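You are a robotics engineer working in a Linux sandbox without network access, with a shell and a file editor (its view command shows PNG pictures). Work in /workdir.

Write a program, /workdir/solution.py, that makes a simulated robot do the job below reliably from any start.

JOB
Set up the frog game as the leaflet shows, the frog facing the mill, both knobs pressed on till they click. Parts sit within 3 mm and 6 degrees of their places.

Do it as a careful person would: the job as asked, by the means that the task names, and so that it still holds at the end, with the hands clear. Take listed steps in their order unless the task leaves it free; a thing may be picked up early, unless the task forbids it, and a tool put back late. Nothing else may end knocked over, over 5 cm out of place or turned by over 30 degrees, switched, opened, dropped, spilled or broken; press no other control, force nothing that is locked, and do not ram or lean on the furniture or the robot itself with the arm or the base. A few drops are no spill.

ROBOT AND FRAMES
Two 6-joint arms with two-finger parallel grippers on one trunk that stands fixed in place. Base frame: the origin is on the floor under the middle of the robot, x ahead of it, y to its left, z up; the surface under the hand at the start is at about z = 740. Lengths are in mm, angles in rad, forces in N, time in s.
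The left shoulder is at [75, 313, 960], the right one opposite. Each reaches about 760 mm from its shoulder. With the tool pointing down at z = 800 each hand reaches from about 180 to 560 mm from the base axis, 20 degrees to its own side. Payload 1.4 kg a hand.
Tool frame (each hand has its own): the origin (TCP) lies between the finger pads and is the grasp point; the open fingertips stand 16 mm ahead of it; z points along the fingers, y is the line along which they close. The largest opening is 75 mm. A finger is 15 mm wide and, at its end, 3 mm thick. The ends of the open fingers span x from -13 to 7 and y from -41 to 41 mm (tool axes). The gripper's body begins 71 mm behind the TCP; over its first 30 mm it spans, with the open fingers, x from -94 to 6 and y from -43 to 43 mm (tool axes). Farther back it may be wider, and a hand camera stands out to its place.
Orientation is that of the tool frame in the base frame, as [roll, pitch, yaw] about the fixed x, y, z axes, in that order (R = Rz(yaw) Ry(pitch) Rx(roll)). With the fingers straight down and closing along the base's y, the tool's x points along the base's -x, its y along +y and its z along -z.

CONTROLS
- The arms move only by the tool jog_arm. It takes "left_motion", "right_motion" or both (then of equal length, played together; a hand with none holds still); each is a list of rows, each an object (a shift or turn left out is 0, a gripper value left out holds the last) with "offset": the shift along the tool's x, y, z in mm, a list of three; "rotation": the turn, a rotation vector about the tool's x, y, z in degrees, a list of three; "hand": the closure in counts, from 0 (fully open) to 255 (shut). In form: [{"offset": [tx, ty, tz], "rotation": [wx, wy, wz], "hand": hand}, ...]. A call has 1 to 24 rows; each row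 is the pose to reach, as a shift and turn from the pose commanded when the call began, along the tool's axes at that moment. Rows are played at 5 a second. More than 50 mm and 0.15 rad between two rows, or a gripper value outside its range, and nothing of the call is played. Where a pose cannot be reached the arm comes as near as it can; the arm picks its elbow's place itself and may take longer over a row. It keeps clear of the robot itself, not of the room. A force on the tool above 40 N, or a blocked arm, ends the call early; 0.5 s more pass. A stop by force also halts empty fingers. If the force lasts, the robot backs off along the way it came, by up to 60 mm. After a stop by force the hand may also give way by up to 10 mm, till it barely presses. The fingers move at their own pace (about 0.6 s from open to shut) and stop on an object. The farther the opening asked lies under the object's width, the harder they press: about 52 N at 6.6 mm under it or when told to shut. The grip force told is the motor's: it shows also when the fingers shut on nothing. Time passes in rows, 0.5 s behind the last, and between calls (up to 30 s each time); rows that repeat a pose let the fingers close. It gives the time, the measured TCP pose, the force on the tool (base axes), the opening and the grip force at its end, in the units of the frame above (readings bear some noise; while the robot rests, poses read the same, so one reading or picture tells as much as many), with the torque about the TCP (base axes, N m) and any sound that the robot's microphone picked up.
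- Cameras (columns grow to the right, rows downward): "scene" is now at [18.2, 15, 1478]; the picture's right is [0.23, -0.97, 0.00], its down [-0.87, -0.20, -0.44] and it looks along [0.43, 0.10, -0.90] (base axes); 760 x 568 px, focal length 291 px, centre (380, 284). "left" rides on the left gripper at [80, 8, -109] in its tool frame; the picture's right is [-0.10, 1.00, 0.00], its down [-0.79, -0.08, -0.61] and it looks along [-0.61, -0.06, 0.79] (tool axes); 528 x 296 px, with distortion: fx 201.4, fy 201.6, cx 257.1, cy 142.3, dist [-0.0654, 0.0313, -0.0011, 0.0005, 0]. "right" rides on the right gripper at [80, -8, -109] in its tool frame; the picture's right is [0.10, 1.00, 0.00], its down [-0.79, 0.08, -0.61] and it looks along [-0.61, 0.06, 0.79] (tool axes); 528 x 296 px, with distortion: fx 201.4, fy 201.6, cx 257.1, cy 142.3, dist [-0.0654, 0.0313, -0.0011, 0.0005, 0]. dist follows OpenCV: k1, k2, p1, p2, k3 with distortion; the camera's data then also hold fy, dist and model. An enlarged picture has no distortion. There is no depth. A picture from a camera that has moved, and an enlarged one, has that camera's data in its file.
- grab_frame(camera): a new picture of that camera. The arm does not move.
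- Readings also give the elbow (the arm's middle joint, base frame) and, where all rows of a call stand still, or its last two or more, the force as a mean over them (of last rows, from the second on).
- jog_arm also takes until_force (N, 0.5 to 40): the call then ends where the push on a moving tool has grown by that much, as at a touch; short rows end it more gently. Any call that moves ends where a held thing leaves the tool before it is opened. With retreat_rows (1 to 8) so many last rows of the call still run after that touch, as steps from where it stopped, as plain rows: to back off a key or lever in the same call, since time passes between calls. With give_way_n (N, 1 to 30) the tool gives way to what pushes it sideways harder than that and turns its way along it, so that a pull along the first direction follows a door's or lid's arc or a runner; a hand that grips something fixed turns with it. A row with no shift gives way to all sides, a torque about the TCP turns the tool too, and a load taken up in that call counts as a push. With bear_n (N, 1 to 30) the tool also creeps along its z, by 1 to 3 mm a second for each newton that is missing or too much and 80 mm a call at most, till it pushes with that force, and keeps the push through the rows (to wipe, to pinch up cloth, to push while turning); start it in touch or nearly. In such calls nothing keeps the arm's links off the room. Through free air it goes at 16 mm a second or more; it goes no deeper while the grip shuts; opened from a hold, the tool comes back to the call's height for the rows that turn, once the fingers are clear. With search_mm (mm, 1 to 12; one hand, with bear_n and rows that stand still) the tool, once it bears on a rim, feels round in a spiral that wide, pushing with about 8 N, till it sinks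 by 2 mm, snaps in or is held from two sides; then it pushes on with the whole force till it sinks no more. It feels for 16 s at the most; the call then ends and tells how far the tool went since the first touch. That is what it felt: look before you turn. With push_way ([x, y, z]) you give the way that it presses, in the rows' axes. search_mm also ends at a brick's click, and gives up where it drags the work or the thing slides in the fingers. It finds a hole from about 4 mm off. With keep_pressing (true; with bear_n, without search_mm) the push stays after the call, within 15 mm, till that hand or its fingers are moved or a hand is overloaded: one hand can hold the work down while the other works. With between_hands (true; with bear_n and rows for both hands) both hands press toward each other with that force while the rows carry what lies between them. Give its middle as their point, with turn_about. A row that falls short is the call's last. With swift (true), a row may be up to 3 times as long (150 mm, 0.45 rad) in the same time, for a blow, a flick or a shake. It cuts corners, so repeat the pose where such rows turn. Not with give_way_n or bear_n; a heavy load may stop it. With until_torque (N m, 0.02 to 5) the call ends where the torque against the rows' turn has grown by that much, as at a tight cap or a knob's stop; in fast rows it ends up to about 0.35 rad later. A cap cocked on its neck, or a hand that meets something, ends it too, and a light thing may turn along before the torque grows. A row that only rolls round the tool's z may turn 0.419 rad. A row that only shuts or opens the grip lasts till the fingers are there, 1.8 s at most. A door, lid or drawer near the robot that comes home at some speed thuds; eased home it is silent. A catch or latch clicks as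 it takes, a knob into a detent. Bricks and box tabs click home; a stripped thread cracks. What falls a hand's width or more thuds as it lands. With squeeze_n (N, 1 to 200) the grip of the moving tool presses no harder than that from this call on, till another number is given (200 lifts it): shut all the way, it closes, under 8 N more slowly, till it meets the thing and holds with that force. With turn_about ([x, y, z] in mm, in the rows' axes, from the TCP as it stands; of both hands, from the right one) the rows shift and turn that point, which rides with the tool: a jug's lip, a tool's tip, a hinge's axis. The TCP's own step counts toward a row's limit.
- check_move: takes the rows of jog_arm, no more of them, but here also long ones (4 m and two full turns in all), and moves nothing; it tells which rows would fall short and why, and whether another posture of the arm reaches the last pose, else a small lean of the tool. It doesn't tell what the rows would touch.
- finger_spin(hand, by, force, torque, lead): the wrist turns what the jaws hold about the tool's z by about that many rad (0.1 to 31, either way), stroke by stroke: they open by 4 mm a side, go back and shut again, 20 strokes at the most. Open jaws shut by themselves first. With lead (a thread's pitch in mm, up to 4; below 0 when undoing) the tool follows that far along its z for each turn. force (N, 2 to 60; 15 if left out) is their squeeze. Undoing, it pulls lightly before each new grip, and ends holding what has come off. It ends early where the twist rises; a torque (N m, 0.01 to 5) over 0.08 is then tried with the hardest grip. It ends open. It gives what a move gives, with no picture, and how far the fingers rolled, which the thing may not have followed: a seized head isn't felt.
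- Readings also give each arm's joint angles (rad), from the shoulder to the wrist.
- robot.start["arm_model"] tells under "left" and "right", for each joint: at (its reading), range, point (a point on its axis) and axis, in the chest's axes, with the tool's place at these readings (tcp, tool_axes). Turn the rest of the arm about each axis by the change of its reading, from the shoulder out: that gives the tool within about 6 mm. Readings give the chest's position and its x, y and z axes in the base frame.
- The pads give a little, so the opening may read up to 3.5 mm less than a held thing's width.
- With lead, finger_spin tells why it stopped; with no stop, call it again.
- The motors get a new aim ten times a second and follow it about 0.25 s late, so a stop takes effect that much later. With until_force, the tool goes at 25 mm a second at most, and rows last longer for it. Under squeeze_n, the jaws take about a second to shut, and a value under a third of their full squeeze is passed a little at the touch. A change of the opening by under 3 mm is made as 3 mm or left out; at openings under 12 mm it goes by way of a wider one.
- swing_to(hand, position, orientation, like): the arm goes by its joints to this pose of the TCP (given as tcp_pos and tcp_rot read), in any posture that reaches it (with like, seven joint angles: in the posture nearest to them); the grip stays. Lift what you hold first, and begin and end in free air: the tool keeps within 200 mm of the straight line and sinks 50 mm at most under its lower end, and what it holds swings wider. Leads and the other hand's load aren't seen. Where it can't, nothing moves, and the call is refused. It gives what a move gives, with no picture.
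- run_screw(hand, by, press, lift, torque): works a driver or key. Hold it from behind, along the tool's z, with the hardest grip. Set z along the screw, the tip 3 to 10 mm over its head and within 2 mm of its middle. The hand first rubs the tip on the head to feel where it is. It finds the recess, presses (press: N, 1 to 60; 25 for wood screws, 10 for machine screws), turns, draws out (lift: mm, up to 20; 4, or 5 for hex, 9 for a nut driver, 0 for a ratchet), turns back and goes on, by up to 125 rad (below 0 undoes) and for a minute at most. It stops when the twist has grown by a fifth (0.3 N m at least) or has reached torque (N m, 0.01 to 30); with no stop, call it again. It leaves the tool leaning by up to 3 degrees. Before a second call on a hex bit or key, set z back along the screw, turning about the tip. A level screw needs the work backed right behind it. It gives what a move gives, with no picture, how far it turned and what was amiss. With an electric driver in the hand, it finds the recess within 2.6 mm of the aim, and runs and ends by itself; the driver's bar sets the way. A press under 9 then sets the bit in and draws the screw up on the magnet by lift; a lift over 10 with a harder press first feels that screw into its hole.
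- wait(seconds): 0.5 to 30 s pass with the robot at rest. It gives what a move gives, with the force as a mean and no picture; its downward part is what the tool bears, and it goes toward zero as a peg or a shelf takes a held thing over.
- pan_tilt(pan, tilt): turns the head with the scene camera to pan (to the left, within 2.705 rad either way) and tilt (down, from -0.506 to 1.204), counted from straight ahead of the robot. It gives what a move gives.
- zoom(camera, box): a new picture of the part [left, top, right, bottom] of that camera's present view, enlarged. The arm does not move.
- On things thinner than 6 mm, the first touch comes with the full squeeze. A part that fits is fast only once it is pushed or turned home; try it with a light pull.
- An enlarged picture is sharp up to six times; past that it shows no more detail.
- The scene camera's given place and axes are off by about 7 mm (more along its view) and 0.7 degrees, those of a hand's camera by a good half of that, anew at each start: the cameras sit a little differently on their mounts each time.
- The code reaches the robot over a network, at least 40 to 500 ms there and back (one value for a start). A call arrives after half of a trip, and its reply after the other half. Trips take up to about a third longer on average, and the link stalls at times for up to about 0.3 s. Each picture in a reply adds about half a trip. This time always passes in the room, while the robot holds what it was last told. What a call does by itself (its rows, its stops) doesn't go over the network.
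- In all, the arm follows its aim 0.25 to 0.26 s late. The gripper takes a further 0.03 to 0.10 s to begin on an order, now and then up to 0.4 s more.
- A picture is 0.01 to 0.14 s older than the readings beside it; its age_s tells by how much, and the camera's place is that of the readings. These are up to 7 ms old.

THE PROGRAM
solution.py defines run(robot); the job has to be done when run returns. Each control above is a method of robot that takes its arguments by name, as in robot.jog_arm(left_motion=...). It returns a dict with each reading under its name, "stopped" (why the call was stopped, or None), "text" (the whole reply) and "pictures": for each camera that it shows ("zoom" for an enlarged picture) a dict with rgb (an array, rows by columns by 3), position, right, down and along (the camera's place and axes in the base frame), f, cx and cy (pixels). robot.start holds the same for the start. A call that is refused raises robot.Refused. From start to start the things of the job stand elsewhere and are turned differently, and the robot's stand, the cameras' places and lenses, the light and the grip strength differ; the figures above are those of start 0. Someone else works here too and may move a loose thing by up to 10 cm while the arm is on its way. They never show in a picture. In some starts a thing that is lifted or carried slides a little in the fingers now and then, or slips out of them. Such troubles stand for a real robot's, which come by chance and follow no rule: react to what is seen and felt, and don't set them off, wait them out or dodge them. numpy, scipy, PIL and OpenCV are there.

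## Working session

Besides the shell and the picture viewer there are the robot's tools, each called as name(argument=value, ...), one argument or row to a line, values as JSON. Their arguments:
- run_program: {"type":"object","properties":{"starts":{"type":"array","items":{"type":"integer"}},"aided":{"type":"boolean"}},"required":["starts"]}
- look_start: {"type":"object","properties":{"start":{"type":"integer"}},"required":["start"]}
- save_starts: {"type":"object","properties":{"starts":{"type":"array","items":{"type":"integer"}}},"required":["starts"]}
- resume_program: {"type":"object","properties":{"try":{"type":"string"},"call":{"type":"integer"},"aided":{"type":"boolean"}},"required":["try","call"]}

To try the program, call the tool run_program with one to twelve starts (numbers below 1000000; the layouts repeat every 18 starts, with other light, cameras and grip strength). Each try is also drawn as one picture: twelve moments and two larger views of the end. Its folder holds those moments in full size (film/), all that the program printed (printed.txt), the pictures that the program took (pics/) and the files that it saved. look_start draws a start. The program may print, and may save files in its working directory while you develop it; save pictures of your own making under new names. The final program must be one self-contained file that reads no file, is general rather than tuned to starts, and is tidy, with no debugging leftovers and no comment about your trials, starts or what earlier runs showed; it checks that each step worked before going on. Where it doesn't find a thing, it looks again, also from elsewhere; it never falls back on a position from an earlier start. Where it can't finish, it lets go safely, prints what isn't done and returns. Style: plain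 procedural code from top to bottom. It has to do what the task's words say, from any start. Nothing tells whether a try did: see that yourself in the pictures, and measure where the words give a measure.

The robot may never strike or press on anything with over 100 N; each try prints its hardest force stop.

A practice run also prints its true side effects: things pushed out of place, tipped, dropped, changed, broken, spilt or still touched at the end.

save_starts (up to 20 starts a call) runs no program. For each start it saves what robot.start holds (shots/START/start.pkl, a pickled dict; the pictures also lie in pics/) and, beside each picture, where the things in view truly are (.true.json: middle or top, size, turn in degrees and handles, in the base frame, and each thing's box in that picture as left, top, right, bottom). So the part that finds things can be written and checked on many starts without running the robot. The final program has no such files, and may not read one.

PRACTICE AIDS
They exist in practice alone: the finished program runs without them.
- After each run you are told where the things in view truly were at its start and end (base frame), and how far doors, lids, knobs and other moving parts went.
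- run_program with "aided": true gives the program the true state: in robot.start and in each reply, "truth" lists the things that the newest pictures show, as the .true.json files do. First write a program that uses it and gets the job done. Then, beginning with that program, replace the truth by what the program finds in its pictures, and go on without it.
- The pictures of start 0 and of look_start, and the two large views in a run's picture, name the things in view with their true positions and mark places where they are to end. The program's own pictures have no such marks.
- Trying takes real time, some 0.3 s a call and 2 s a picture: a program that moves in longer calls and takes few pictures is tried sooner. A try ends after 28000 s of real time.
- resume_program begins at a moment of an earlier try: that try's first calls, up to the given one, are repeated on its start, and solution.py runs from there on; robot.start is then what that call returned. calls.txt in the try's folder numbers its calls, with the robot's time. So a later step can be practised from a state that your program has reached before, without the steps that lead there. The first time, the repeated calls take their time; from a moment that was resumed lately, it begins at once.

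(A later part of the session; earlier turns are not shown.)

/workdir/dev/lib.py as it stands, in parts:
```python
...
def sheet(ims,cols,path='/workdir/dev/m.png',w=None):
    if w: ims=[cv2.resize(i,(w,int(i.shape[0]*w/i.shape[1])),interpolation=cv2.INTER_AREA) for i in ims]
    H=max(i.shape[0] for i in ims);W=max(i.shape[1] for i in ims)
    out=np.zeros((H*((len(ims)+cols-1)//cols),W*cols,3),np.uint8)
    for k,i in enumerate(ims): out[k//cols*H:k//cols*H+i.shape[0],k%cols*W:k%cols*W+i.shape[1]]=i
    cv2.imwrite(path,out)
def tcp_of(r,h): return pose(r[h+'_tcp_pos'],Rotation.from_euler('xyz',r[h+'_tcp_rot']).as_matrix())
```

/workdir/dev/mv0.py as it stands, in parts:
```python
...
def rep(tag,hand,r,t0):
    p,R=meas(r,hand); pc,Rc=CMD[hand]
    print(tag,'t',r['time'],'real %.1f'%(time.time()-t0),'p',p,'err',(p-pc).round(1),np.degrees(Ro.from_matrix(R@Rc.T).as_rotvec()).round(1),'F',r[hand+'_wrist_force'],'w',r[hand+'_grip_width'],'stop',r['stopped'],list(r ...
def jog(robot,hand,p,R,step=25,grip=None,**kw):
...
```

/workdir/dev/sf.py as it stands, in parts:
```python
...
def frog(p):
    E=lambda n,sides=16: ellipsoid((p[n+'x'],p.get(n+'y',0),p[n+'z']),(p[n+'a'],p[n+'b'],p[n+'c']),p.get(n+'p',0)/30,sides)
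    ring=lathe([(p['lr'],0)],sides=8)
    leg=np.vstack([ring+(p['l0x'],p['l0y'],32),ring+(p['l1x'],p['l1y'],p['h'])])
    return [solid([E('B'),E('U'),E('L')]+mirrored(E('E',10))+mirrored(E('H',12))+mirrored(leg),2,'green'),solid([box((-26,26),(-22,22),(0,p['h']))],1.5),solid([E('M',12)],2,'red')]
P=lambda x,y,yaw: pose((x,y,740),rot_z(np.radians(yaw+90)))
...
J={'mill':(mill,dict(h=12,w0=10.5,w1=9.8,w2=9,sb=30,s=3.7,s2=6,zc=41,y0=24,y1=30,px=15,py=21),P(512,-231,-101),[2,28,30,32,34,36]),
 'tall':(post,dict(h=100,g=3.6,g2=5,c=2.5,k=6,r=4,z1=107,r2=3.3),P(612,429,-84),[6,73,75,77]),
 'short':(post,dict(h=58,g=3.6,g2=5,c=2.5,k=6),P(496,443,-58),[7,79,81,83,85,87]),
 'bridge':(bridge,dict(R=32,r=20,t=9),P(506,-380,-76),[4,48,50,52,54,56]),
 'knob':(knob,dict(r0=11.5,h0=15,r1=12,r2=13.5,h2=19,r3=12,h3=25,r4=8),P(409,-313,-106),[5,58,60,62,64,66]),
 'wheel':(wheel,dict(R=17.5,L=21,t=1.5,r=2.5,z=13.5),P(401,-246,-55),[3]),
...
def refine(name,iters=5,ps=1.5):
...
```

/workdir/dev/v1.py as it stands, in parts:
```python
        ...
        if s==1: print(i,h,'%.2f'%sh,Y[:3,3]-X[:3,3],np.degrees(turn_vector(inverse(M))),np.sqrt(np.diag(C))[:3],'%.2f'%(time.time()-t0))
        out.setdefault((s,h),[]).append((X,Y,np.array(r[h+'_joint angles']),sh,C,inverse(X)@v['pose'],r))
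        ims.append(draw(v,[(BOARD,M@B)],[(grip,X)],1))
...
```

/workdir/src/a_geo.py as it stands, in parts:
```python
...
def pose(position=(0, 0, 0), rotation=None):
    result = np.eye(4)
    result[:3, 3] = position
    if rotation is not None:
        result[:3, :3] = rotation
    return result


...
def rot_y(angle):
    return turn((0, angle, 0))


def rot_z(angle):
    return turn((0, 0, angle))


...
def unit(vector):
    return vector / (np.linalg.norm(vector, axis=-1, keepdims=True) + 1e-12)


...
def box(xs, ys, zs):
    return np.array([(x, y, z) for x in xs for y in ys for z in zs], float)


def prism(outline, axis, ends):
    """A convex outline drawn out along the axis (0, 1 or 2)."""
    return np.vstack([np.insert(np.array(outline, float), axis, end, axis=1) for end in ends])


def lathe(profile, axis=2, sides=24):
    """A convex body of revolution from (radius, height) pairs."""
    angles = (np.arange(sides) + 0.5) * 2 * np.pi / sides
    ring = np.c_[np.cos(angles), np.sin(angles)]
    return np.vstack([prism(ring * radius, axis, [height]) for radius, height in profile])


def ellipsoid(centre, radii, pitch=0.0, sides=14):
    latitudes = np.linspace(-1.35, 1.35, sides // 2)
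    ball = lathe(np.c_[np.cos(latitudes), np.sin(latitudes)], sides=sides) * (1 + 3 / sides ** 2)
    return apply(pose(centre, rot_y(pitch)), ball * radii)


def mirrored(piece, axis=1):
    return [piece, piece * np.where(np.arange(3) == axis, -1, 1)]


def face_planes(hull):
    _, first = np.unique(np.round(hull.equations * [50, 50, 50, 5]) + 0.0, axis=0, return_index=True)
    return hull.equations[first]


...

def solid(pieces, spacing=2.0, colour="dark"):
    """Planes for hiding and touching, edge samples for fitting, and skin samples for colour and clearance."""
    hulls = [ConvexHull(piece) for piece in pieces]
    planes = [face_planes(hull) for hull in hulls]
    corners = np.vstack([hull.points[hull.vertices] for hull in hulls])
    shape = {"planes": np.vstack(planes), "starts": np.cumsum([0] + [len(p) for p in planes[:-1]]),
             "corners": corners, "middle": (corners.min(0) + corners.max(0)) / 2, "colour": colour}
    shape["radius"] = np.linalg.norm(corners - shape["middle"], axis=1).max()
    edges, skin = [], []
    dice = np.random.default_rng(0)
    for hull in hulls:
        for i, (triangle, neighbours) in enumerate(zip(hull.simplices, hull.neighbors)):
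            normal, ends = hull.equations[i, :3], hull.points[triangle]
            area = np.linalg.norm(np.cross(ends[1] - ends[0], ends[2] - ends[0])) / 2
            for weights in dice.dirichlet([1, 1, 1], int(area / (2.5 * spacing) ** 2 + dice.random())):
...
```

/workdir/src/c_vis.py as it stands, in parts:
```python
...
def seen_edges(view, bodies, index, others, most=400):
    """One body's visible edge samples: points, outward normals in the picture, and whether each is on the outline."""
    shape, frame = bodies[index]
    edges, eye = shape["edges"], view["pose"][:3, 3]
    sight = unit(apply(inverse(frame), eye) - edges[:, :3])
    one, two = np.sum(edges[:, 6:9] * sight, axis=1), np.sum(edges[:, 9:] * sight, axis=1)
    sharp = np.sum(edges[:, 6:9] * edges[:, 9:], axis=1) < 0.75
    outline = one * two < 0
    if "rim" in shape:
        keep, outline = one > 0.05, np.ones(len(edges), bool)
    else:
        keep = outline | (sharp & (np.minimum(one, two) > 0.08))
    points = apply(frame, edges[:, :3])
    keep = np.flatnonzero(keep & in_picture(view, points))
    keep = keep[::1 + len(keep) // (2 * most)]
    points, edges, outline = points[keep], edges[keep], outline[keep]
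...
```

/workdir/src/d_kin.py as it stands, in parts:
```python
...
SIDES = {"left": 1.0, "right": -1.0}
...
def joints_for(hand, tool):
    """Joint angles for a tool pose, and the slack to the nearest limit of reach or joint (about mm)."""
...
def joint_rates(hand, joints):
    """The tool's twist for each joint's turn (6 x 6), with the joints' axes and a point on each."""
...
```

run_program(
  starts=[1,3],
)

```text
start 1: the program ran to its end; ended at 132 s after 107 calls; force stops 0; side effects: none; picture: runs/009_start1/film.png
truly, at the start (base frame, mm): tall post middle [740.0, 301.0, 794.0], turned -92.0 degrees; short post middle [493.0, 390.0, 769.0], turned -63.0 degrees; tall post middle [612.0, 429.0, 794.0], turned -84.0 degrees; short post middle [496.0, 443.0, 769.0], turned -58.0 degrees; back panel middle [540.0, 310.0, 792.0], turned 0.0 degrees; side panel middle [540.0, 260.0, 784.0], turned 0.0 degrees; side panel middle [540.0, 210.0, 784.0], turned 0.0 degrees; cast frog middle [649.0, -259.0, 773.0], turned -64.0 degrees; mill frame middle [512.0, -231.0, 763.0], turned -101.0 degrees; paddle wheel middle [401.0, -246.0, 753.0], turned -55.0 degrees; bridge middle [599.0, -355.0, 767.0], turned -110.0 degrees; bridge middle [506.0, -380.0, 767.0], turned -76.0 degrees; post knob middle [409.0, -313.0, 754.0], turned -106.0 degrees; post knob middle [535.0, -460.0, 754.0], turned -73.0 degrees
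truly, at the end (base frame, mm): tall post middle [740.0, 301.0, 794.0], turned -92.0 degrees; short post middle [493.0, 390.0, 769.0], turned -63.0 degrees; tall post middle [612.0, 429.0, 794.0], turned -84.0 degrees; short post middle [496.0, 443.0, 769.0], turned -58.0 degrees; back panel middle [540.0, 310.0, 792.0], turned 0.0 degrees; side panel middle [540.0, 260.0, 784.0], turned 0.0 degrees; side panel middle [540.0, 210.0, 784.0], turned 0.0 degrees; cast frog middle [649.0, -259.0, 773.0], turned -64.0 degrees; mill frame middle [512.0, -231.0, 763.0], turned -101.0 degrees; paddle wheel middle [401.0, -246.0, 753.0], turned -55.0 degrees; bridge middle [599.0, -355.0, 767.0], turned -110.0 degrees; bridge middle [506.0, -380.0, 767.0], turned -76.0 degrees; post knob middle [409.0, -313.0, 754.0], turned -106.0 degrees; post knob middle [535.0, -460.0, 754.0], turned -73.0 degrees; game board middle [550.0, -15.0, 757.0], turned -90.0 degrees; leaflet middle [878.0, -46.0, 873.0], turned -86.0 degrees
['stopped', 'text', '2.53 times; it has an f, cx and cy of its own', 'pictures'] (568, 760, 3) {'position': array([ 2.900e+01, -1.000e-01,  1.487e+03]), 'right': array([-3.e-04, -1.e+00,  0.e+00]), 'down': array([-8.338e-01,  2.000e-04, -5.521e-01]), 'along': array([ 5.521e-01, -1.000e-04, -8.338e-01]), 'f': 777.1, 'cx': 709.3, 'cy': 623.5, 'age_s': 0.032}
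(296, 528, 3) 319.9
(296, 528, 3) 196.2

start 3: the program ran to its end; ended at 127 s after 107 calls; force stops 0; side effects: none; picture: runs/009_start3/film.png
truly, at the start (base frame, mm): tall post middle [766.0, 260.0, 794.0], turned -87.0 degrees; short post middle [494.0, 357.0, 769.0], turned -112.0 degrees; tall post middle [565.0, 352.0, 794.0], turned -70.0 degrees; short post middle [306.0, 268.0, 769.0], turned -114.0 degrees; back panel middle [540.0, 310.0, 792.0], turned 0.0 degrees; side panel middle [540.0, 260.0, 784.0], turned 0.0 degrees; side panel middle [540.0, 210.0, 784.0], turned 0.0 degrees; cast frog middle [636.0, -280.0, 773.0], turned -99.0 degrees; mill frame middle [503.0, -255.0, 763.0], turned -129.0 degrees; paddle wheel middle [326.0, -151.0, 753.0], turned -58.0 degrees; bridge middle [613.0, -382.0, 767.0], turned -116.0 degrees; bridge middle [516.0, -346.0, 767.0], turned -117.0 degrees; post knob middle [398.0, -359.0, 754.0], turned -114.0 degrees; post knob middle [310.0, -398.0, 754.0], turned -98.0 degrees
truly, at the end (base frame, mm): tall post middle [766.0, 260.0, 794.0], turned -87.0 degrees; short post middle [494.0, 357.0, 769.0], turned -112.0 degrees; tall post middle [565.0, 352.0, 794.0], turned -70.0 degrees; short post middle [306.0, 268.0, 769.0], turned -114.0 degrees; back panel middle [540.0, 310.0, 792.0], turned 0.0 degrees; side panel middle [540.0, 260.0, 784.0], turned 0.0 degrees; side panel middle [540.0, 210.0, 784.0], turned 0.0 degrees; cast frog middle [636.0, -280.0, 773.0], turned -99.0 degrees; mill frame middle [503.0, -255.0, 763.0], turned -129.0 degrees; paddle wheel middle [326.0, -151.0, 753.0], turned -58.0 degrees; bridge middle [613.0, -382.0, 767.0], turned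 -116.0 degrees; bridge middle [516.0, -346.0, 767.0], turned -117.0 degrees; post knob middle [398.0, -359.0, 754.0], turned -114.0 degrees; post knob middle [310.0, -398.0, 754.0], turned -98.0 degrees; game board middle [550.0, -15.0, 757.0], turned -90.0 degrees; leaflet middle [852.0, -104.0, 873.0], turned -106.0 degrees
['stopped', 'text', '2.53 times; it has an f, cx and cy of its own', 'pictures'] (568, 760, 3) {'position': array([  19.5,    6.8, 1478.1]), 'right': array([ 0.1031, -0.9947,  0.    ]), 'down': array([-0.8915, -0.0924, -0.4434]), 'along': array([ 0.4411,  0.0457, -0.8963]), 'f': 776.4, 'cx': 709.3, 'cy': 623.5, 'age_s': 0.115}
(296, 528, 3) 319.9
(296, 528, 3) 196.2
```

```bash
cd /workdir/dev; cat > j0.py <<'E'
from lib import *
import matplotlib; matplotlib.use('Agg')
import matplotlib.pyplot as plt
fig,ax=plt.subplots(4,6,figsize=(18,10)); row=0
for s in (1,3):
  L=pickle.load(open(f'/workdir/runs/009_start{s}/data.pkl','rb'))
  for h in SIDES:
    qc=np.array([joints_for(h,c[h])[0] for _,c,r in L]); qm=np.array([joints_for(h,tcp_of(r,h))[0] for _,c,r in L])
    qj=np.array([np.delete(r[h+'_joint angles'],2) for _,c,r in L])
    tau=np.array([joint_rates(h,q)[0].T@np.r_[np.array(r[h+'_wrist_force'])/1000,r[h+'_ft_torque']] for q,(_,c,r) in zip(qm,L)])
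    e=qc-qm; mv=np.r_[np.zeros((1,6)),np.diff(qm,axis=0)]; w=np.array([t=='wait' for t,_,_ in L])
    print(s,h,'K',[round(float(np.polyfit(e[:,j],tau[:,j],1)[0]),1) for j in range(6)],'corr',[round(float(np.corrcoef(e[:,j],tau[:,j])[0,1]),2) for j in range(6)],'creep',np.abs(mv[w]).max(0)*1000)
    for j in range(6):
        ax[row,j].scatter(mv[:,j]*1000,e[:,j]*1000,c=np.arange(len(e))>50,s=10,cmap='coolwarm'); ax[row,j].grid(); ax[row,j].set_xlim(-60,60)
    row+=1
plt.tight_layout(); plt.savefig('m.png',dpi=80)
E
python j0.py
```

```text
Traceback (most recent call last):
  File "/workdir/dev/j0.py", line 2, in <module>
    import matplotlib; matplotlib.use('Agg')
    ^^^^^^^^^^^^^^^^^
ModuleNotFoundError: No module named 'matplotlib'
```

View /workdir/dev/m.png

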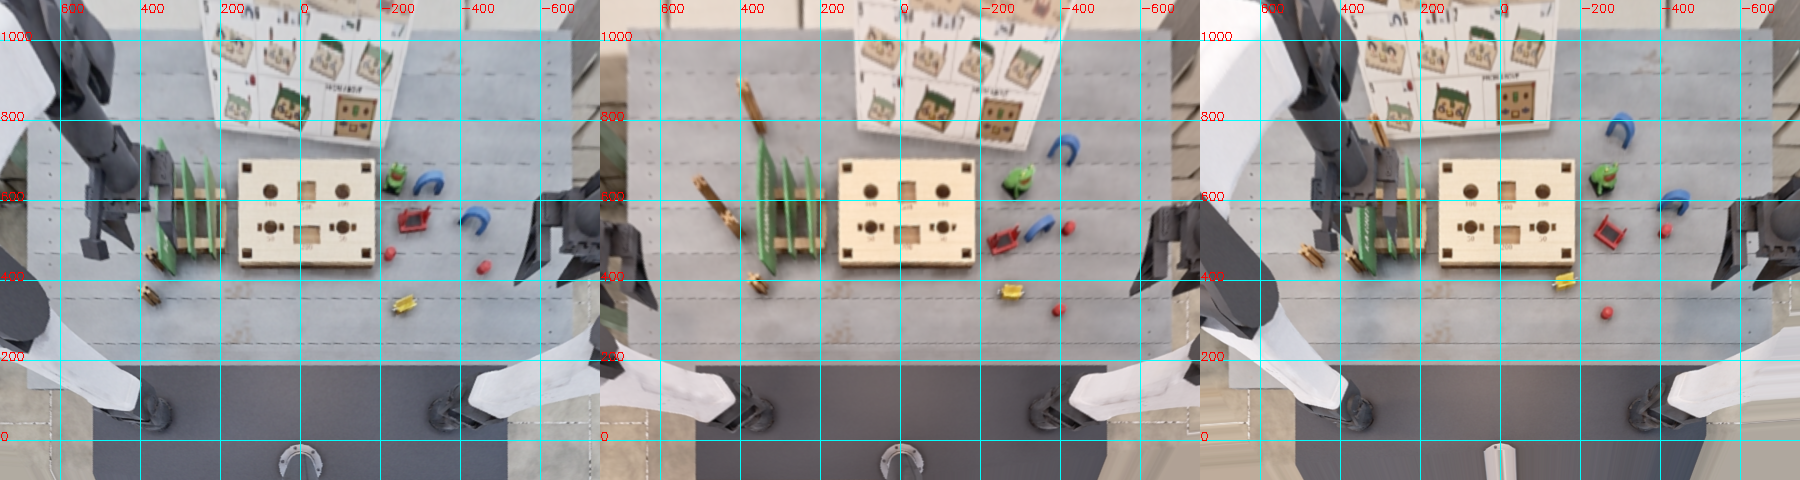

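```bash
cd /workdir/dev; cat >> lib.py <<'E'
def scatter(x,y,c=None,size=(240,170),xl=None,yl=None,title=''):
    im=np.full((size[1],size[0],3),255,np.uint8); xl=xl or max(np.abs(x).max(),1e-9); yl=yl or max(np.abs(y).max(),1e-9)
    cv2.line(im,(size[0]//2,0),(size[0]//2,size[1]),(200,200,200)); cv2.line(im,(0,size[1]//2),(size[0],size[1]//2),(200,200,200)); cv2.rectangle(im,(0,0),(size[0]-1,size[1]-1),(0,0,0))
    for k,(a,b) in enumerate(zip(x,y)): cv2.circle(im,(int(size[0]/2*(1+.95*a/xl)),int(size[1]/2*(1-.95*b/yl))),2,[(200,0,0),(0,0,220),(0,160,0)][0 if c is None else int(c[k])],-1)
    cv2.putText(im,'%s x%.3g y%.3g'%(title,xl,yl),(3,12),0,.4,(0,0,0)); return im
E
cat > j0.py <<'E'
from lib import *
ims=[]
for s in (1,3):
  L=pickle.load(open(f'/workdir/runs/009_start{s}/data.pkl','rb'))
  for h in SIDES:
    qc=np.array([joints_for(h,c[h])[0] for _,c,r in L]); qm=np.array([joints_for(h,tcp_of(r,h))[0] for _,c,r in L])
    tau=np.array([joint_rates(h,q)[0].T@np.r_[np.array(r[h+'_wrist_force'])/1000,r[h+'_ft_torque']] for q,(_,c,r) in zip(qm,L)])
    e=qc-qm; mv=np.r_[np.zeros((1,6)),np.diff(qm,axis=0)]; w=np.array([t=='wait' for t,_,_ in L])
    print(s,h,'K',[round(float(np.polyfit(e[:,j],tau[:,j],1)[0]),1) for j in range(6)],'corr',[round(float(np.corrcoef(e[:,j],tau[:,j])[0,1]),2) for j in range(6)],'creep',np.abs(mv[w]).max(0)*1000)
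    ims+=[scatter(mv[:,j]*1000,e[:,j]*1000,np.arange(len(e))>50,xl=60,title='j%d'%j) for j in range(6)]
sheet(ims,6)
E
python j0.py
```

```text
1 left K [23.6, -35.0, 12.0, -7.8, -5.4, -1.7] corr [0.16, -0.37, 0.09, -0.09, -0.23, -0.19] creep [0.91 1.15 2.15 2.97 2.18 1.06]
1 right K [17.3, -12.2, -21.1, 1.9, -7.1, -1.8] corr [0.16, -0.13, -0.14, 0.02, -0.38, -0.2] creep [0.28 1.12 2.28 3.13 1.2  1.69]
3 left K [5.8, -16.2, -3.7, -8.6, -4.2, -1.7] corr [0.04, -0.17, -0.02, -0.08, -0.2, -0.22] creep [0.92 1.35 4.67 4.02 3.01 1.84]
3 right K [8.8, -14.5, 32.7, -21.5, -6.5, -1.4] corr [0.07, -0.16, 0.21, -0.26, -0.35, -0.16] creep [1.89 1.52 2.6  3.5  2.26 1.79]
```

View /workdir/dev/m.png

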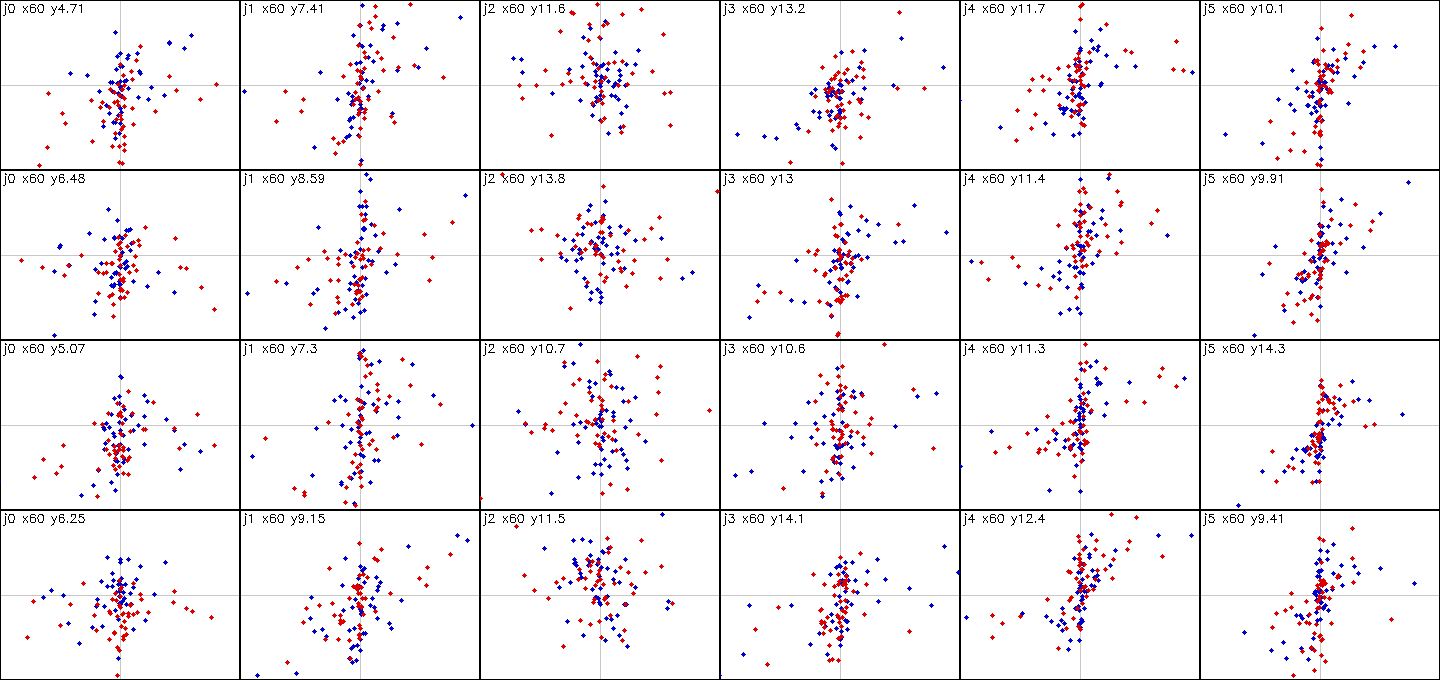

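```bash
cd /workdir/dev; cat > j1.py <<'E'
from lib import *
np.set_printoptions(precision=1)
L=pickle.load(open(f'/workdir/runs/009_start1/data.pkl','rb')); h='left'
qc=np.array([joints_for(h,c[h])[0] for _,c,r in L]); qm=np.array([joints_for(h,tcp_of(r,h))[0] for _,c,r in L])
for k in list(range(1,32)):
    t,c,r=L[k]
    print(str(t).ljust(4),'%.1f'%r['time'],'dc',np.round((qc[k]-qc[k-1])*1000).astype(int),'e',np.round((qc[k]-qm[k])*1000).astype(int),'dp',(tcp_of(r,h)-c[h])[:3,3],'F',np.array(r[h+'_wrist_force']))
for s in (1,3):
  L=pickle.load(open(f'/workdir/runs/009_start{s}/data.pkl','rb'))
  for h in SIDES:
    E=np.array([(tcp_of(r,h)-c[h])[:3,3] for _,c,r in L]); w=np.array([t=='wait' for t,_,_ in L]); i=np.flatnonzero(w)
    print(s,h,'rms',np.sqrt((E[~w]**2).mean(0)),'before',np.sqrt((E[i-1]**2).mean(0)),'after',np.sqrt((E[i]**2).mean(0)),'mean',E.mean(0))
print(L[5][2]['text'])
E
python j1.py
```

```text
1    6.5 dc [ 1 -1  3  0 -2  1] e [ 1  0  3 -1  3 -5] dp [ 0.4 -0.7  0.7] F [0.1 0.2 0.6]
3    7.7 dc [ 13   9  -7 -13  -6   0] e [-1  2 -2 -1  1 -2] dp [-0.7  0.5  0.1] F [-0.3 -0.8  0.5]
2    8.7 dc [-77 -11 -35 -16 -12 -10] e [ 1 -3  4 -1 -4  2] dp [ 0.7  0.  -0.2] F [-1.4  0.2 -1. ]
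5    10.3 dc [ 2  4 -1  5 -3  1] e [ 0  0  1  1 -4  0] dp [0.6 0.4 0.2] F [-2.4  0.1 -0.9]
1    11.3 dc [ 9  1 -7 -9 -5  2] e [-1 -2  3 -4 -2  0] dp [-0.1  0.7 -0.2] F [-0.7 -0.2 -0.5]
wait 12.9 dc [0 0 0 0 0 0] e [-2 -2  3 -4 -2  0] dp [-0.   1.  -0.2] F [-1.1 -0.2 -0.2]
3    14.1 dc [-4 -8 19 32 20 13] e [-3 -5  3  0  8 -2] dp [ 0.6 -0.3 -0.8] F [-0.3 -1.1 -0.7]
2    15.1 dc [-3 -1  3  6 -5  6] e [-2 -1  2 -1  3 -1] dp [0.3 0.1 0.2] F [-1.6  1.7 -1.1]
5    16.8 dc [13  8  3 -3 15 20] e [ 1  0  3 -4  4  1] dp [-0.5 -0.9  0.8] F [-2.4 -0.4 -0.8]
2    17.8 dc [ 77  38  22 -38  -1   3] e [ 1  3  5 -9  2  2] dp [-0.7 -0.6  2.4] F [ 0.4 -0.4  1.2]
3    19.0 dc [-5  2  2  3 -5 -3] e [ 0  4  0 -2 -5 -1] dp [-0.1  0.8  1.1] F [-0.3 -0.1  0.7]
2    20.0 dc [ -4 -12  17  -5   3  -3] e [ 0 -3  3 -1 -1 -4] dp [ 0.7  0.4 -0.3] F [ 2.1  0.5 -0.1]
5    21.6 dc [ 37  24  10 -48   2   5] e [ 2  1  5 -8 -3  3] dp [-0.7 -0.3  1.6] F [-1.3 -0.6  0.1]
1    22.5 dc [ 4 -2  7 -5 -3  4] e [  2  -2   9 -10  -4   2] dp [ 0.2 -0.1  1.5] F [ 0.1 -0.5  0.4]
3    23.7 dc [  0  20   2  -6  -4 -11] e [ 1  6  1 -5 -4 -3] dp [-0.7  0.5  2. ] F [-0.5 -0.1  0.4]
wait 25.3 dc [0 0 0 0 0 0] e [ 1  6  1 -5 -4 -3] dp [-0.7  0.5  2. ] F [ 0.5 -0.4  0.5]
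2    26.3 dc [-70 -17  -1  87 -20  36] e [-1 -5  4 -1 -6  5] dp [ 0.9  0.9 -0.7] F [ 0.9  0.2 -0.7]
5    27.9 dc [-1  6 -2 -3  1  4] e [-2  1  1 -4 -1  2] dp [-0.4  0.8  0.5] F [-0.2 -0.6  0. ]
1    28.8 dc [  2  -6 -13 -14   5  10] e [ 0 -1 -2 -4  0  4] dp [-1.7  0.4 -1. ] F [-1.5  0.8 -0.4]
3    30.0 dc [ -2 -60  16 -25 -12 -21] e [-2 -1  0 -7 -1 -3] dp [-1.2  1.6 -0.3] F [ 2.3 -0.6  0.6]
2    31.0 dc [-9  2 -2  0  0  1] e [-2  5 -7 -1  0 -3] dp [-1.8  1.5 -0.3] F [ 1.2 -0.6  0.1]
5    32.6 dc [ 7 -8 14  7  8 12] e [ 0  2 -4  5  3  2] dp [ 0.  -0.6 -0.4] F [ 2.  -0.7  1.1]
2    33.6 dc [ 29  31 -22 -21   7 -58] e [ 2  2 -1 -4  0 -6] dp [-1.5 -0.2  0.2] F [-2.5  1.1 -0.4]
3    35.0 dc [-6  1 -2 -4 -4  1] e [-3  1 -2 -1  1 -1] dp [-0.5  1.  -0.1] F [ 0.2 -1.1  0.3]
2    36.0 dc [ 4 13  0 10 14 12] e [ 0 -3  7 -2  6  2] dp [ 1.  -1.4  0.8] F [-1.1  0.3  0.1]
wait 37.6 dc [0 0 0 0 0 0] e [-1 -3  7 -2  8  1] dp [ 1.  -1.4  0.8] F [-0.7  0.  -0.3]
5    39.2 dc [-79  20  -2  42  14  -1] e [-1  5 -6  8  3  0] dp [ 0.2 -0.2  0.1] F [ 1.5 -1.  -0.2]
1    40.0 dc [ 1 -1 -8  0 -3  4] e [ 2 -1  2  1 -2  6] dp [ 0.6 -0.8  0.2] F [-1.9  1.7 -1.1]
3    41.2 dc [ -3   1  -8  -5   0 -15] e [-1  0 -3 -1 -2 -3] dp [-0.9  0.9 -0.7] F [-1.1  0.1 -0.4]
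2    42.2 dc [ 41 -30 -39 -61  13 -16] e [ 3 -6  4 -8  0 -2] dp [-1.4 -0.6 -1.2] F [-0.9  1.  -1.5]
5    43.8 dc [-2 -1  7  0  0 -6] e [ 0 -1 -3 -2  3 -9] dp [-1.3  0.4 -1.2] F [ 1.9 -0.9  0.7]
1 left rms [0.9 0.9 1.2] before [1.  1.1 1.4] after [0.9 1.1 1.4] mean [-0.1  0.4  0.3]
1 right rms [0.9 1.  1.1] before [0.7 0.9 1.1] after [0.7 0.9 1.1] mean [-0.1  0.2 -0.1]
3 left rms [1.  0.9 1.1] before [0.8 1.  1. ] after [0.9 1.  1.1] mean [0.  0.4 0.1]
3 right rms [0.9 0.9 1.1] before [0.9 0.8 1.3] after [0.9 0.7 1.2] mean [-0.1  0.2 -0.2]
time: 10.8
left_tcp_pos: [411.5, 171.7, 941.7]
left_tcp_rot: [-3.109, 0.269, 2.894]
left_wrist_force: [2.7, -0.4, 0.3]
left_ft_torque: [0.0, 0.04, 0.02]
left_grip_width: 75.1
left_grasp_force: 0.0
left_joint angles: [0.335, 0.312, 0.0, 1.602, 0.955, 1.56, 0.086]
left_elbow: [154.9, 267.1, 1211.1]
right_tcp_pos: [373.5, -185.0, 918.8]
right_tcp_rot: [3.121, 0.124, -2.894]
right_wrist_force: [0.3, -0.1, 0.1]
right_ft_torque: [0.02, -0.01, 0.0]
right_grip_width: 75.1
right_grasp_force: 0.0
right_joint angles: [0.335, 0.307, 0.0, 1.7, 1.009, 1.56, 0.086]
right_elbow: [154.0, -266.8, 1211.9]
left joints allow a turn about the tool's z of: [2.269, -1.92]
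right joints allow a turn about the tool's z of: [1.92, -2.269]
chest position: [0.1, -0.0, 960.0]
chest axes: [[1.0, 0.0, 0.0], [0.0, 1.0, 0.0], [0.0, 0.0, 1.0]]
head pan, tilt: [0.103, 1.112]
```

```bash
cd /workdir; python - <<'E'
s=open('src/a_geo.py').read()
s=s.replace('''def solid(pieces, spacing=2.0, colour="dark"):
    """Planes for hiding and touching, edge samples for fitting, and skin samples for colour and clearance."""''','''def solid(pieces, spacing=2.0, colour="dark", smooth=False):
    """Planes for hiding and touching, edge samples for fitting, and skin samples for colour and clearance."""''')
s=s.replace('''             "corners": corners, "middle": (corners.min(0) + corners.max(0)) / 2, "colour": colour}''','''             "pieces": [hull.points[hull.vertices] for hull in hulls], "corners": corners,
             "middle": (corners.min(0) + corners.max(0)) / 2, "colour": colour, "smooth": smooth}''')
open('src/a_geo.py','w').write(s)
s=open('src/c_vis.py').read()
s=s.replace('''    sharp = np.sum(edges[:, 6:9] * edges[:, 9:], axis=1) < 0.75
''','''    sharp = np.sum(edges[:, 6:9] * edges[:, 9:], axis=1) < (-1 if shape["smooth"] else 0.75)
''')
open('src/c_vis.py','w').write(s)
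s=open('dev/sf.py').read()
s=s.replace("+mirrored(leg),2,'green')","+mirrored(leg)+mirrored(leg2)+mirrored(E('F',10)),2,'green',True)").replace("solid([E('M',12)],2,'red')","solid([E('M',12)],2,'red',True)")
s=s.replace("ring+(p['l1x'],p['l1y'],p['h'])])","ring+(p['l2x'],p['l2y'],21)]); leg2=np.vstack([ring+(p['l2x'],p['l2y'],21),ring+(p['l1x'],p['l1y'],p['h'])])")
open('dev/sf.py','w').write(s)
E
cd dev; cat > f2.py <<'E'
from sf import *
make,p,F,ids=J['frog']
p={**e('B',2.6,None,27.6,24.8,19.6,16.8,11),**e('U',-12,None,52.8,16.5,18.8,5.7,15),**e('L',-17,None,34,17.5,19.3,5,0),**e('M',-15.5,None,43.4,11.3,15.5,8.2),**e('E',-9.6,11.8,59.7,5.5,5.5,5.5),**e('H',13.6,16.6,18.7,13.2,6.5,9.1),**e('F',-19,17,12.5,6,5,2.5),**dict(h=11,lr=3.7,l0x=-10.6,l0y=15,l1x=-17,l1y=17,l2x=-15.5,l2y=18)}
J['frog']=(make,p,F,ids)
sheet(refine('frog',5,1.0),4)
E
python f2.py
```

```text
frog {'Bx': 2.8, 'Bz': 27.4, 'Ba': 24.7, 'Bb': 19.8, 'Bc': 16.7, 'Bp': 11.0, 'Ux': -11.9, 'Uz': 53.0, 'Ua': 14.7, 'Ub': 18.9, 'Uc': 6.5, 'Up': 16.1, 'Lx': -17.7, 'Lz': 35.4, 'La': 17.6, 'Lb': 19.2, 'Lc': 4.7, 'Lp': 1.9, 'Mx': -15.9, 'Mz': 43.6, 'Ma': 11.0, 'Mb': 15.4, 'Mc': 8.3, 'Ex': -8.2, 'Ey': 11.1, 'Ez': 58.5, 'Ea': 5.6, 'Eb': 5.4, 'Ec': 5.3, 'Hx': 13.7, 'Hy': 16.5, 'Hz': 18.5, 'Ha': 13.2, 'Hb': 6.4, 'Hc': 9.2, 'Fx': -20.9, 'Fy': 16.2, 'Fz': 12.7, 'Fa': 5.9, 'Fb': 5.6, 'Fc': 2.7, 'h': 11.0, 'lr': 3.7, 'l0x': -10.3, 'l0y': 14.3, 'l1x': -17.5, 'l1y': 16.9, 'l2x': -15.4, 'l2y': 17.9} [np.float64(0.79), np.float64(0.7), np.float64(0.76), np.float64(0.71)]
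```

View /workdir/dev/m.png

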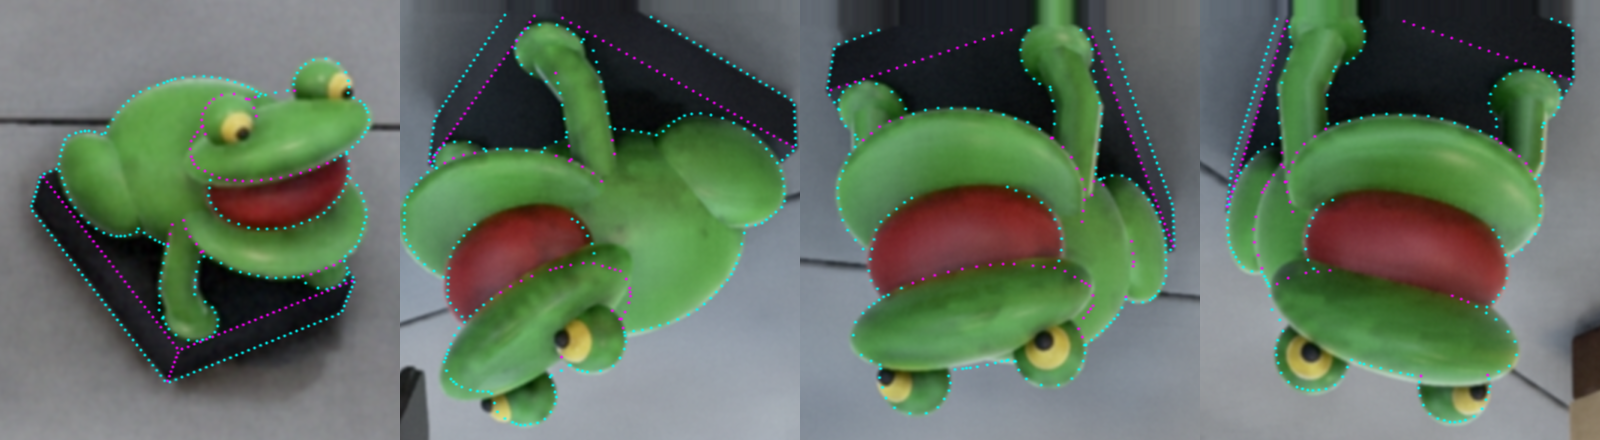

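```bash
cd /workdir; cat > src/b_parts.py <<'E'

# ---------------------------------------------------------------- the game's parts

TABLE = 740.0
BOARD_HEIGHT = 34.0
BOARD_HALF = (122.0, 162.0)
POST_X, POST_Y, FROG_X, MILL_X, HOLE_X, HOLE_Y = 102.0, 142.0, 44.0, -58.0, -40.0, 86.0
X, Y, Z = np.eye(3)


def board_shape():
    """The board, its origin in the middle of its top, x toward its back. Its edges are the rims of that top."""
    shape = solid([box((-BOARD_HALF[0], BOARD_HALF[0]), (-BOARD_HALF[1], BOARD_HALF[1]), (-BOARD_HEIGHT, 0))], 6)
    square = np.array([(1, 1), (-1, 1), (-1, -1), (1, -1)])
    angles = np.arange(24) * np.pi / 12
    rims = [(square * BOARD_HALF)[::-1], square * (26.7, 22.7) + (FROG_X, 0), square * (22.7, 32.7) + (MILL_X, 0)]
    rims += [square * 12.6 + corner * (POST_X, POST_Y) for corner in square]
    rims += [square * (9.7, 6.7) + (HOLE_X, y + leg) for y in (-HOLE_Y, HOLE_Y) for leg in (-26, 26)]
    rims += [np.c_[np.cos(angles), np.sin(angles)] * radius + (x, y)
             for x, radius in ((45, 19.2), (HOLE_X, 17.2)) for y in (-HOLE_Y, HOLE_Y)]
    edges = []
    for rim in rims:
        for a, b in zip(rim, np.roll(rim, -1, axis=0)):
            length, along = np.linalg.norm(b - a), unit(b - a)
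            count = max(1, int(length / (6 if length > 100 else 2.5)))
            edges += [np.r_[a + (b - a) * (n + 0.5) / count, 0, along, 0, Z, -along[1], along[0], 0] for n in range(count)]
    shape.update(edges=np.array(edges), rim=True, colour="pale")
    return shape


def resting_poses(shapes, twins, weight_at):
    """The poses in which a part can rest on the level z = 0, the upright one first."""
    hull = ConvexHull(np.vstack([shape["corners"] for shape in shapes]))
    rests = []
    for plane in sorted(face_planes(hull), key=lambda plane: plane[2]):
        down = plane[:3]
        others = hull.equations[hull.equations[:, :3] @ down < 0.9995]
        below = weight_at - (weight_at @ down + plane[3]) * down
        known = any(rest[2, :3] @ twin[:3, :3] @ down < -0.95 for rest in rests for twin in twins)
        if not known and (others[:, :3] @ below + others[:, 3]).max() < -0.1 and np.ptp(hull.points @ down) < 110:
            rotation = Rotation.align_vectors([-Z], [down])[0].as_matrix()
            rests.append(pose((0, 0, -plane[3]), rotation))
    return rests


def kind_of(shapes, places, grips, turns=1, foot=None, hull=None, twins=None):
    """A kind of part.

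    places: where its origin belongs, in the board's frame. grips: (point, closing line, width, dislike).
    turns or twins: the turns that leave it unchanged. foot: half the size of what goes into the board.
    """
    twins = twins or [pose(rotation=rot_z(2 * np.pi * k / turns)) for k in range(turns)]
    hull = hull or shapes[0]
    return {"shapes": shapes, "hull": hull, "colour": shapes[0]["colour"], "twins": twins, "foot": foot,
            "places": [pose(place) for place in places], "grips": grips,
            "points": np.vstack([hull["edges"][:, :3], hull["skin"][:, :3]]),
            "rests": resting_poses(shapes, twins, hull["skin"][:, :3].mean(axis=0))}


def frog_kind():
    ring = lathe([(3.7, 0)], sides=8)
    hip, knee, ankle = ring + (-10.3, 14.3, 32), ring + (-15.4, 17.9, 21), ring + (-17.5, 16.9, 11)
    trunk = [ellipsoid((2.8, 0, 27.4), (24.7, 19.8, 16.7), 0.37, 16), ellipsoid((-11.9, 0, 53), (14.7, 18.9, 6.5), 0.54, 16),
             ellipsoid((-17.7, 0, 35.4), (17.6, 19.2, 4.7), 0.06, 16)]
    pairs = [ellipsoid((-8.2, 11.1, 58.5), (5.5, 5.5, 5.5), sides=10), ellipsoid((13.7, 16.5, 18.5), (13.2, 6.4, 9.2), sides=12),
             ellipsoid((-20.9, 16.2, 12.7), (5.9, 5.6, 2.7), sides=10), np.vstack([hip, knee]), np.vstack([knee, ankle])]
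    base = box((-26, 26), (-22, 22), (0, 11))
    shapes = [solid(trunk + [piece for pair in pairs for piece in mirrored(pair)], 2, "green", True), solid([base], 1.5),
              solid([ellipsoid((-15.9, 0, 43.6), (11, 15.4, 8.3), sides=12)], 2, "red", True)]
    outline = [(26, 11), (26, 34), (-6, 65), (-25, 62), (-35, 35), (-26, 11)]
    grips = [((0, 0, 31), Y, 39, 0), ((-8, 0, 38), Y, 39, 0.6), ((-12, 0, 50), Y, 38, 3), ((0, 0, 8), X, 52, 5)]
    return kind_of(shapes, [(FROG_X, 0, -10)], grips, foot=(26, 22), hull=solid([base, prism(outline, 1, (-20, 20))], 3))


def mill_kind():
    stem = prism([(-10.9, 12), (10.9, 12), (9.5, 31), (-9.5, 31)], 1, (24, 30))
    prong = prism([(3.7, 31), (9.5, 31), (8.4, 46), (6.1, 46), (3.7, 41.6)], 1, (24, 30))
    pieces = [box((-22, 22), (-32, 32), (0, 12))] + mirrored(stem) + [p for half in mirrored(prong, 0) for p in mirrored(half)]
    shapes = [solid(pieces, 1.5, "red"), solid([box((-15, 15), (-21, 21), (12, 12.2))], 1.5)]
    grips = [((0, 0, 28), Y, 60, 0), ((0, 0, 36), Y, 60, 0.4), ((0, 27, 30), Y, 6, 1.5), ((0, 27, 32), X, 19, 2.5),
             ((0, 0, 13), X, 44, 2)]
    return kind_of(shapes, [(MILL_X, 0, -10)], grips, 2, (22, 32))


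def wheel_kind():
    plates = [box((-17.2, 17.2), (-21, 21), (-1.7, 1.7)) @ rot_y(angle) for angle in (np.pi / 4, -np.pi / 4)]
    axle = lathe([(2.5, -33), (2.5, 33)], 1, 12)
    twins = [pose(rotation=rot_z(flip) @ rot_y(k * np.pi / 2)) for flip in (0, np.pi) for k in range(4)]
    grips = [((0, 0, 6), X, 27, 0), ((0, 0, 8), Y, 42, 3)]
    return kind_of([solid(plates, 1.5, "yellow"), solid([axle], 1.5, "dark", True)], [(MILL_X, 0, 23.5)], grips, twins=twins,
                   hull=solid([box((-13.4, 13.4), (-21, 21), (-13.4, 13.4)), axle], 2))


def bridge_kind():
    angles = np.linspace(0, np.pi, 17)
    arch = [prism([(r * np.cos(a), 22 + r * np.sin(a)) for r in (20, 32) for a in ends], 0, (-9, 9))
            for ends in zip(angles, angles[1:])]
    grips = [((0, 0, 47), X, 18, 0), ((0, 15, 43), X, 18, 0.4), ((0, 0, 24), Y, 64, 2), ((0, 26, 21), Y, 12, 3),
             ((0, 0, 31), Y, 64, 5)]
    return kind_of([solid(arch + mirrored(box((-9, 9), (20, 32), (0, 22))), 2, "blue")],
                   [(HOLE_X, y, -10) for y in (HOLE_Y, -HOLE_Y)], grips, 2, (9, 32))


def post_kind(height, x):
    bar = np.vstack([box((3.5, 12), (3.5, 12), (0, height - 2.2)), box((4.9, 12), (4.9, 12), [height])])
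    core = box((-6.1, 6.1), (-6.1, 6.1), (0, height))
    pegs = [lathe([(4, height), (4, height + 7.5), (3.2, height + 9)], sides=16)] if x > 0 else []
    shapes = [solid([core] + [p for half in mirrored(bar, 0) for p in mirrored(half)], 2, "brown")]
    shapes += [solid([peg], 1, "pale", True) for peg in pegs]
    grips = [((0, 0, z), Y, 24, abs(z - 42) / 60) for z in np.arange(height - 8, 30, -12.0)] + [((0, 0, height / 4), Y, 24, 2)]
    return kind_of(shapes, [(x, y, -20) for y in (-POST_Y, POST_Y)], grips, 4, (12, 12),
                   solid([box((-12, 12), (-12, 12), (0, height))] + pegs, 3))


def back_panel_kind():
    """Its writing is on the side toward -x."""
    top = [(y, 94 - 16 * (y / 135) ** 2) for y in np.linspace(-135, 135, 13)]
    grips = [((0, y, z), X, 6, (y / 70) ** 2 + (75 - z) / 30) for y in (-105, -80, -55, -30, 0, 30, 55, 80, 105) for z in (72, 58)]
    return kind_of([solid([prism([(-135, 0), (135, 0)] + top, 0, (-3, 3))], 3, "green")], [(POST_X, 0, 0)], grips)


def side_panel_kind():
    outline = [(-95, 0), (95, 0), (95, 78), (77, 78), (-95, 38)]
    grips = [((x, 0, 46 + 0.23 * x), Y, 6, ((x - 10) / 60) ** 2) for x in (-60, -40, -20, 0, 20, 40)]
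    return kind_of([solid([prism(outline, 1, (-3, 3))], 3, "green")], [(0, y, 0) for y in (-POST_Y, POST_Y)], grips)


def knob_kind():
    pieces = [lathe([(12, 0), (12, 15.4)]), lathe([(12.5, 15.4), (13.6, 19.4), (12.3, 23.3), (8.9, 29)])]
    grips = [((0, 0, 18), Y, 27, 0), ((0, 0, 24), Y, 27, 2)]
    return kind_of([solid(pieces, 1.5, "red")], [(POST_X, y, 80) for y in (POST_Y, -POST_Y)], grips, 24,
                   hull=solid([lathe([(12, 0), (13.6, 19), (9, 29)], sides=12)], 3))


BOARD = board_shape()
RACK = solid([box((x - 12, x + 12), (-78, 78), (0, 27)) for x in (-60, 60)], 4)
KINDS = {"frog": frog_kind(), "mill": mill_kind(), "wheel": wheel_kind(), "bridge": bridge_kind(),
         "tall post": post_kind(100, POST_X), "short post": post_kind(58, -POST_X),
         "back panel": back_panel_kind(), "side panel": side_panel_kind(), "knob": knob_kind()}
E
sed -i 's/^UP = np.array.*$/X, Y, Z = np.eye(3)/' src/a_geo.py; sed -i '/^X, Y, Z = np.eye(3)$/d' src/b_parts.py; sed -i 's/\bUP\b/Z/g' src/c_vis.py src/d_kin.py
cd dev; python - <<'E'
import time; t=time.time()
from lib import *
print(time.time()-t)
for n,k in KINDS.items(): print(n,len(k['points']),len(k['hull']['planes']),[(np.round(-r[2,:3],2).tolist(),round(r[2,3],1)) for r in k['rests']])
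E
```

```text
1.3613369464874268
frog 541 14 [([-0.0, -0.0, -1.0], np.float64(-0.0)), ([-0.97, -0.0, -0.24], np.float64(25.2)), ([-0.93, -0.35, -0.05], np.float64(32.1)), ([-0.93, 0.35, -0.05], np.float64(32.1)), ([-0.04, 0.99, 0.09], np.float64(24.0)), ([-0.04, -0.99, 0.09], np.float64(24.0)), ([-0.86, -0.34, 0.38], np.float64(45.4)), ([-0.91, -0.0, 0.41], np.float64(47.1)), ([0.73, -0.0, 0.68], np.float64(39.3))]
mill 1477 46 [([-0.0, -0.0, -1.0], np.float64(0.0)), ([-0.0, -1.0, 0.06], np.float64(32.6)), ([-0.93, -0.0, 0.37], np.float64(24.9)), ([0.0, -0.0, 1.0], np.float64(46.0))]
wheel 609 20 [([-0.0, -0.0, -1.0], np.float64(13.4)), ([-0.71, -0.0, -0.71], np.float64(17.2)), ([0.45, 0.77, -0.45], np.float64(27.1)), ([-0.0, -1.0, -0.0], np.float64(33.0))]
bridge 628 108 [([-0.0, -0.0, -1.0], np.float64(0.0)), ([-1.0, -0.0, -0.0], np.float64(9.0)), ([-0.0, -0.47, 0.88], np.float64(51.2)), ([-0.0, -0.1, 1.0], np.float64(53.7))]
tall post 472 40 [([-0.0, -0.0, -1.0], np.float64(0.0)), ([-1.0, -0.0, -0.0], np.float64(12.0)), ([0.0, -0.0, 1.0], np.float64(109.0))]
short post 259 6 [([-0.0, -0.0, -1.0], np.float64(0.0)), ([-1.0, -0.0, -0.0], np.float64(12.0)), ([0.0, -0.0, 1.0], np.float64(58.0))]
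back panel 1435 17 [([-0.0, -0.0, -1.0], np.float64(0.0)), ([-1.0, -0.0, -0.0], np.float64(3.0)), ([1.0, -0.0, -0.0], np.float64(3.0))]
side panel 803 7 [([-0.0, -0.0, -1.0], np.float64(0.0)), ([-0.0, -1.0, -0.0], np.float64(3.0)), ([0.0, 1.0, -0.0], np.float64(3.0)), ([-0.23, -0.0, 0.97], np.float64(58.5))]
knob 252 26 [([-0.0, -0.0, -1.0], np.float64(-0.0)), ([-0.5, -0.86, -0.08], np.float64(11.9)), ([0.0, -0.0, 1.0], np.float64(29.0))]
```

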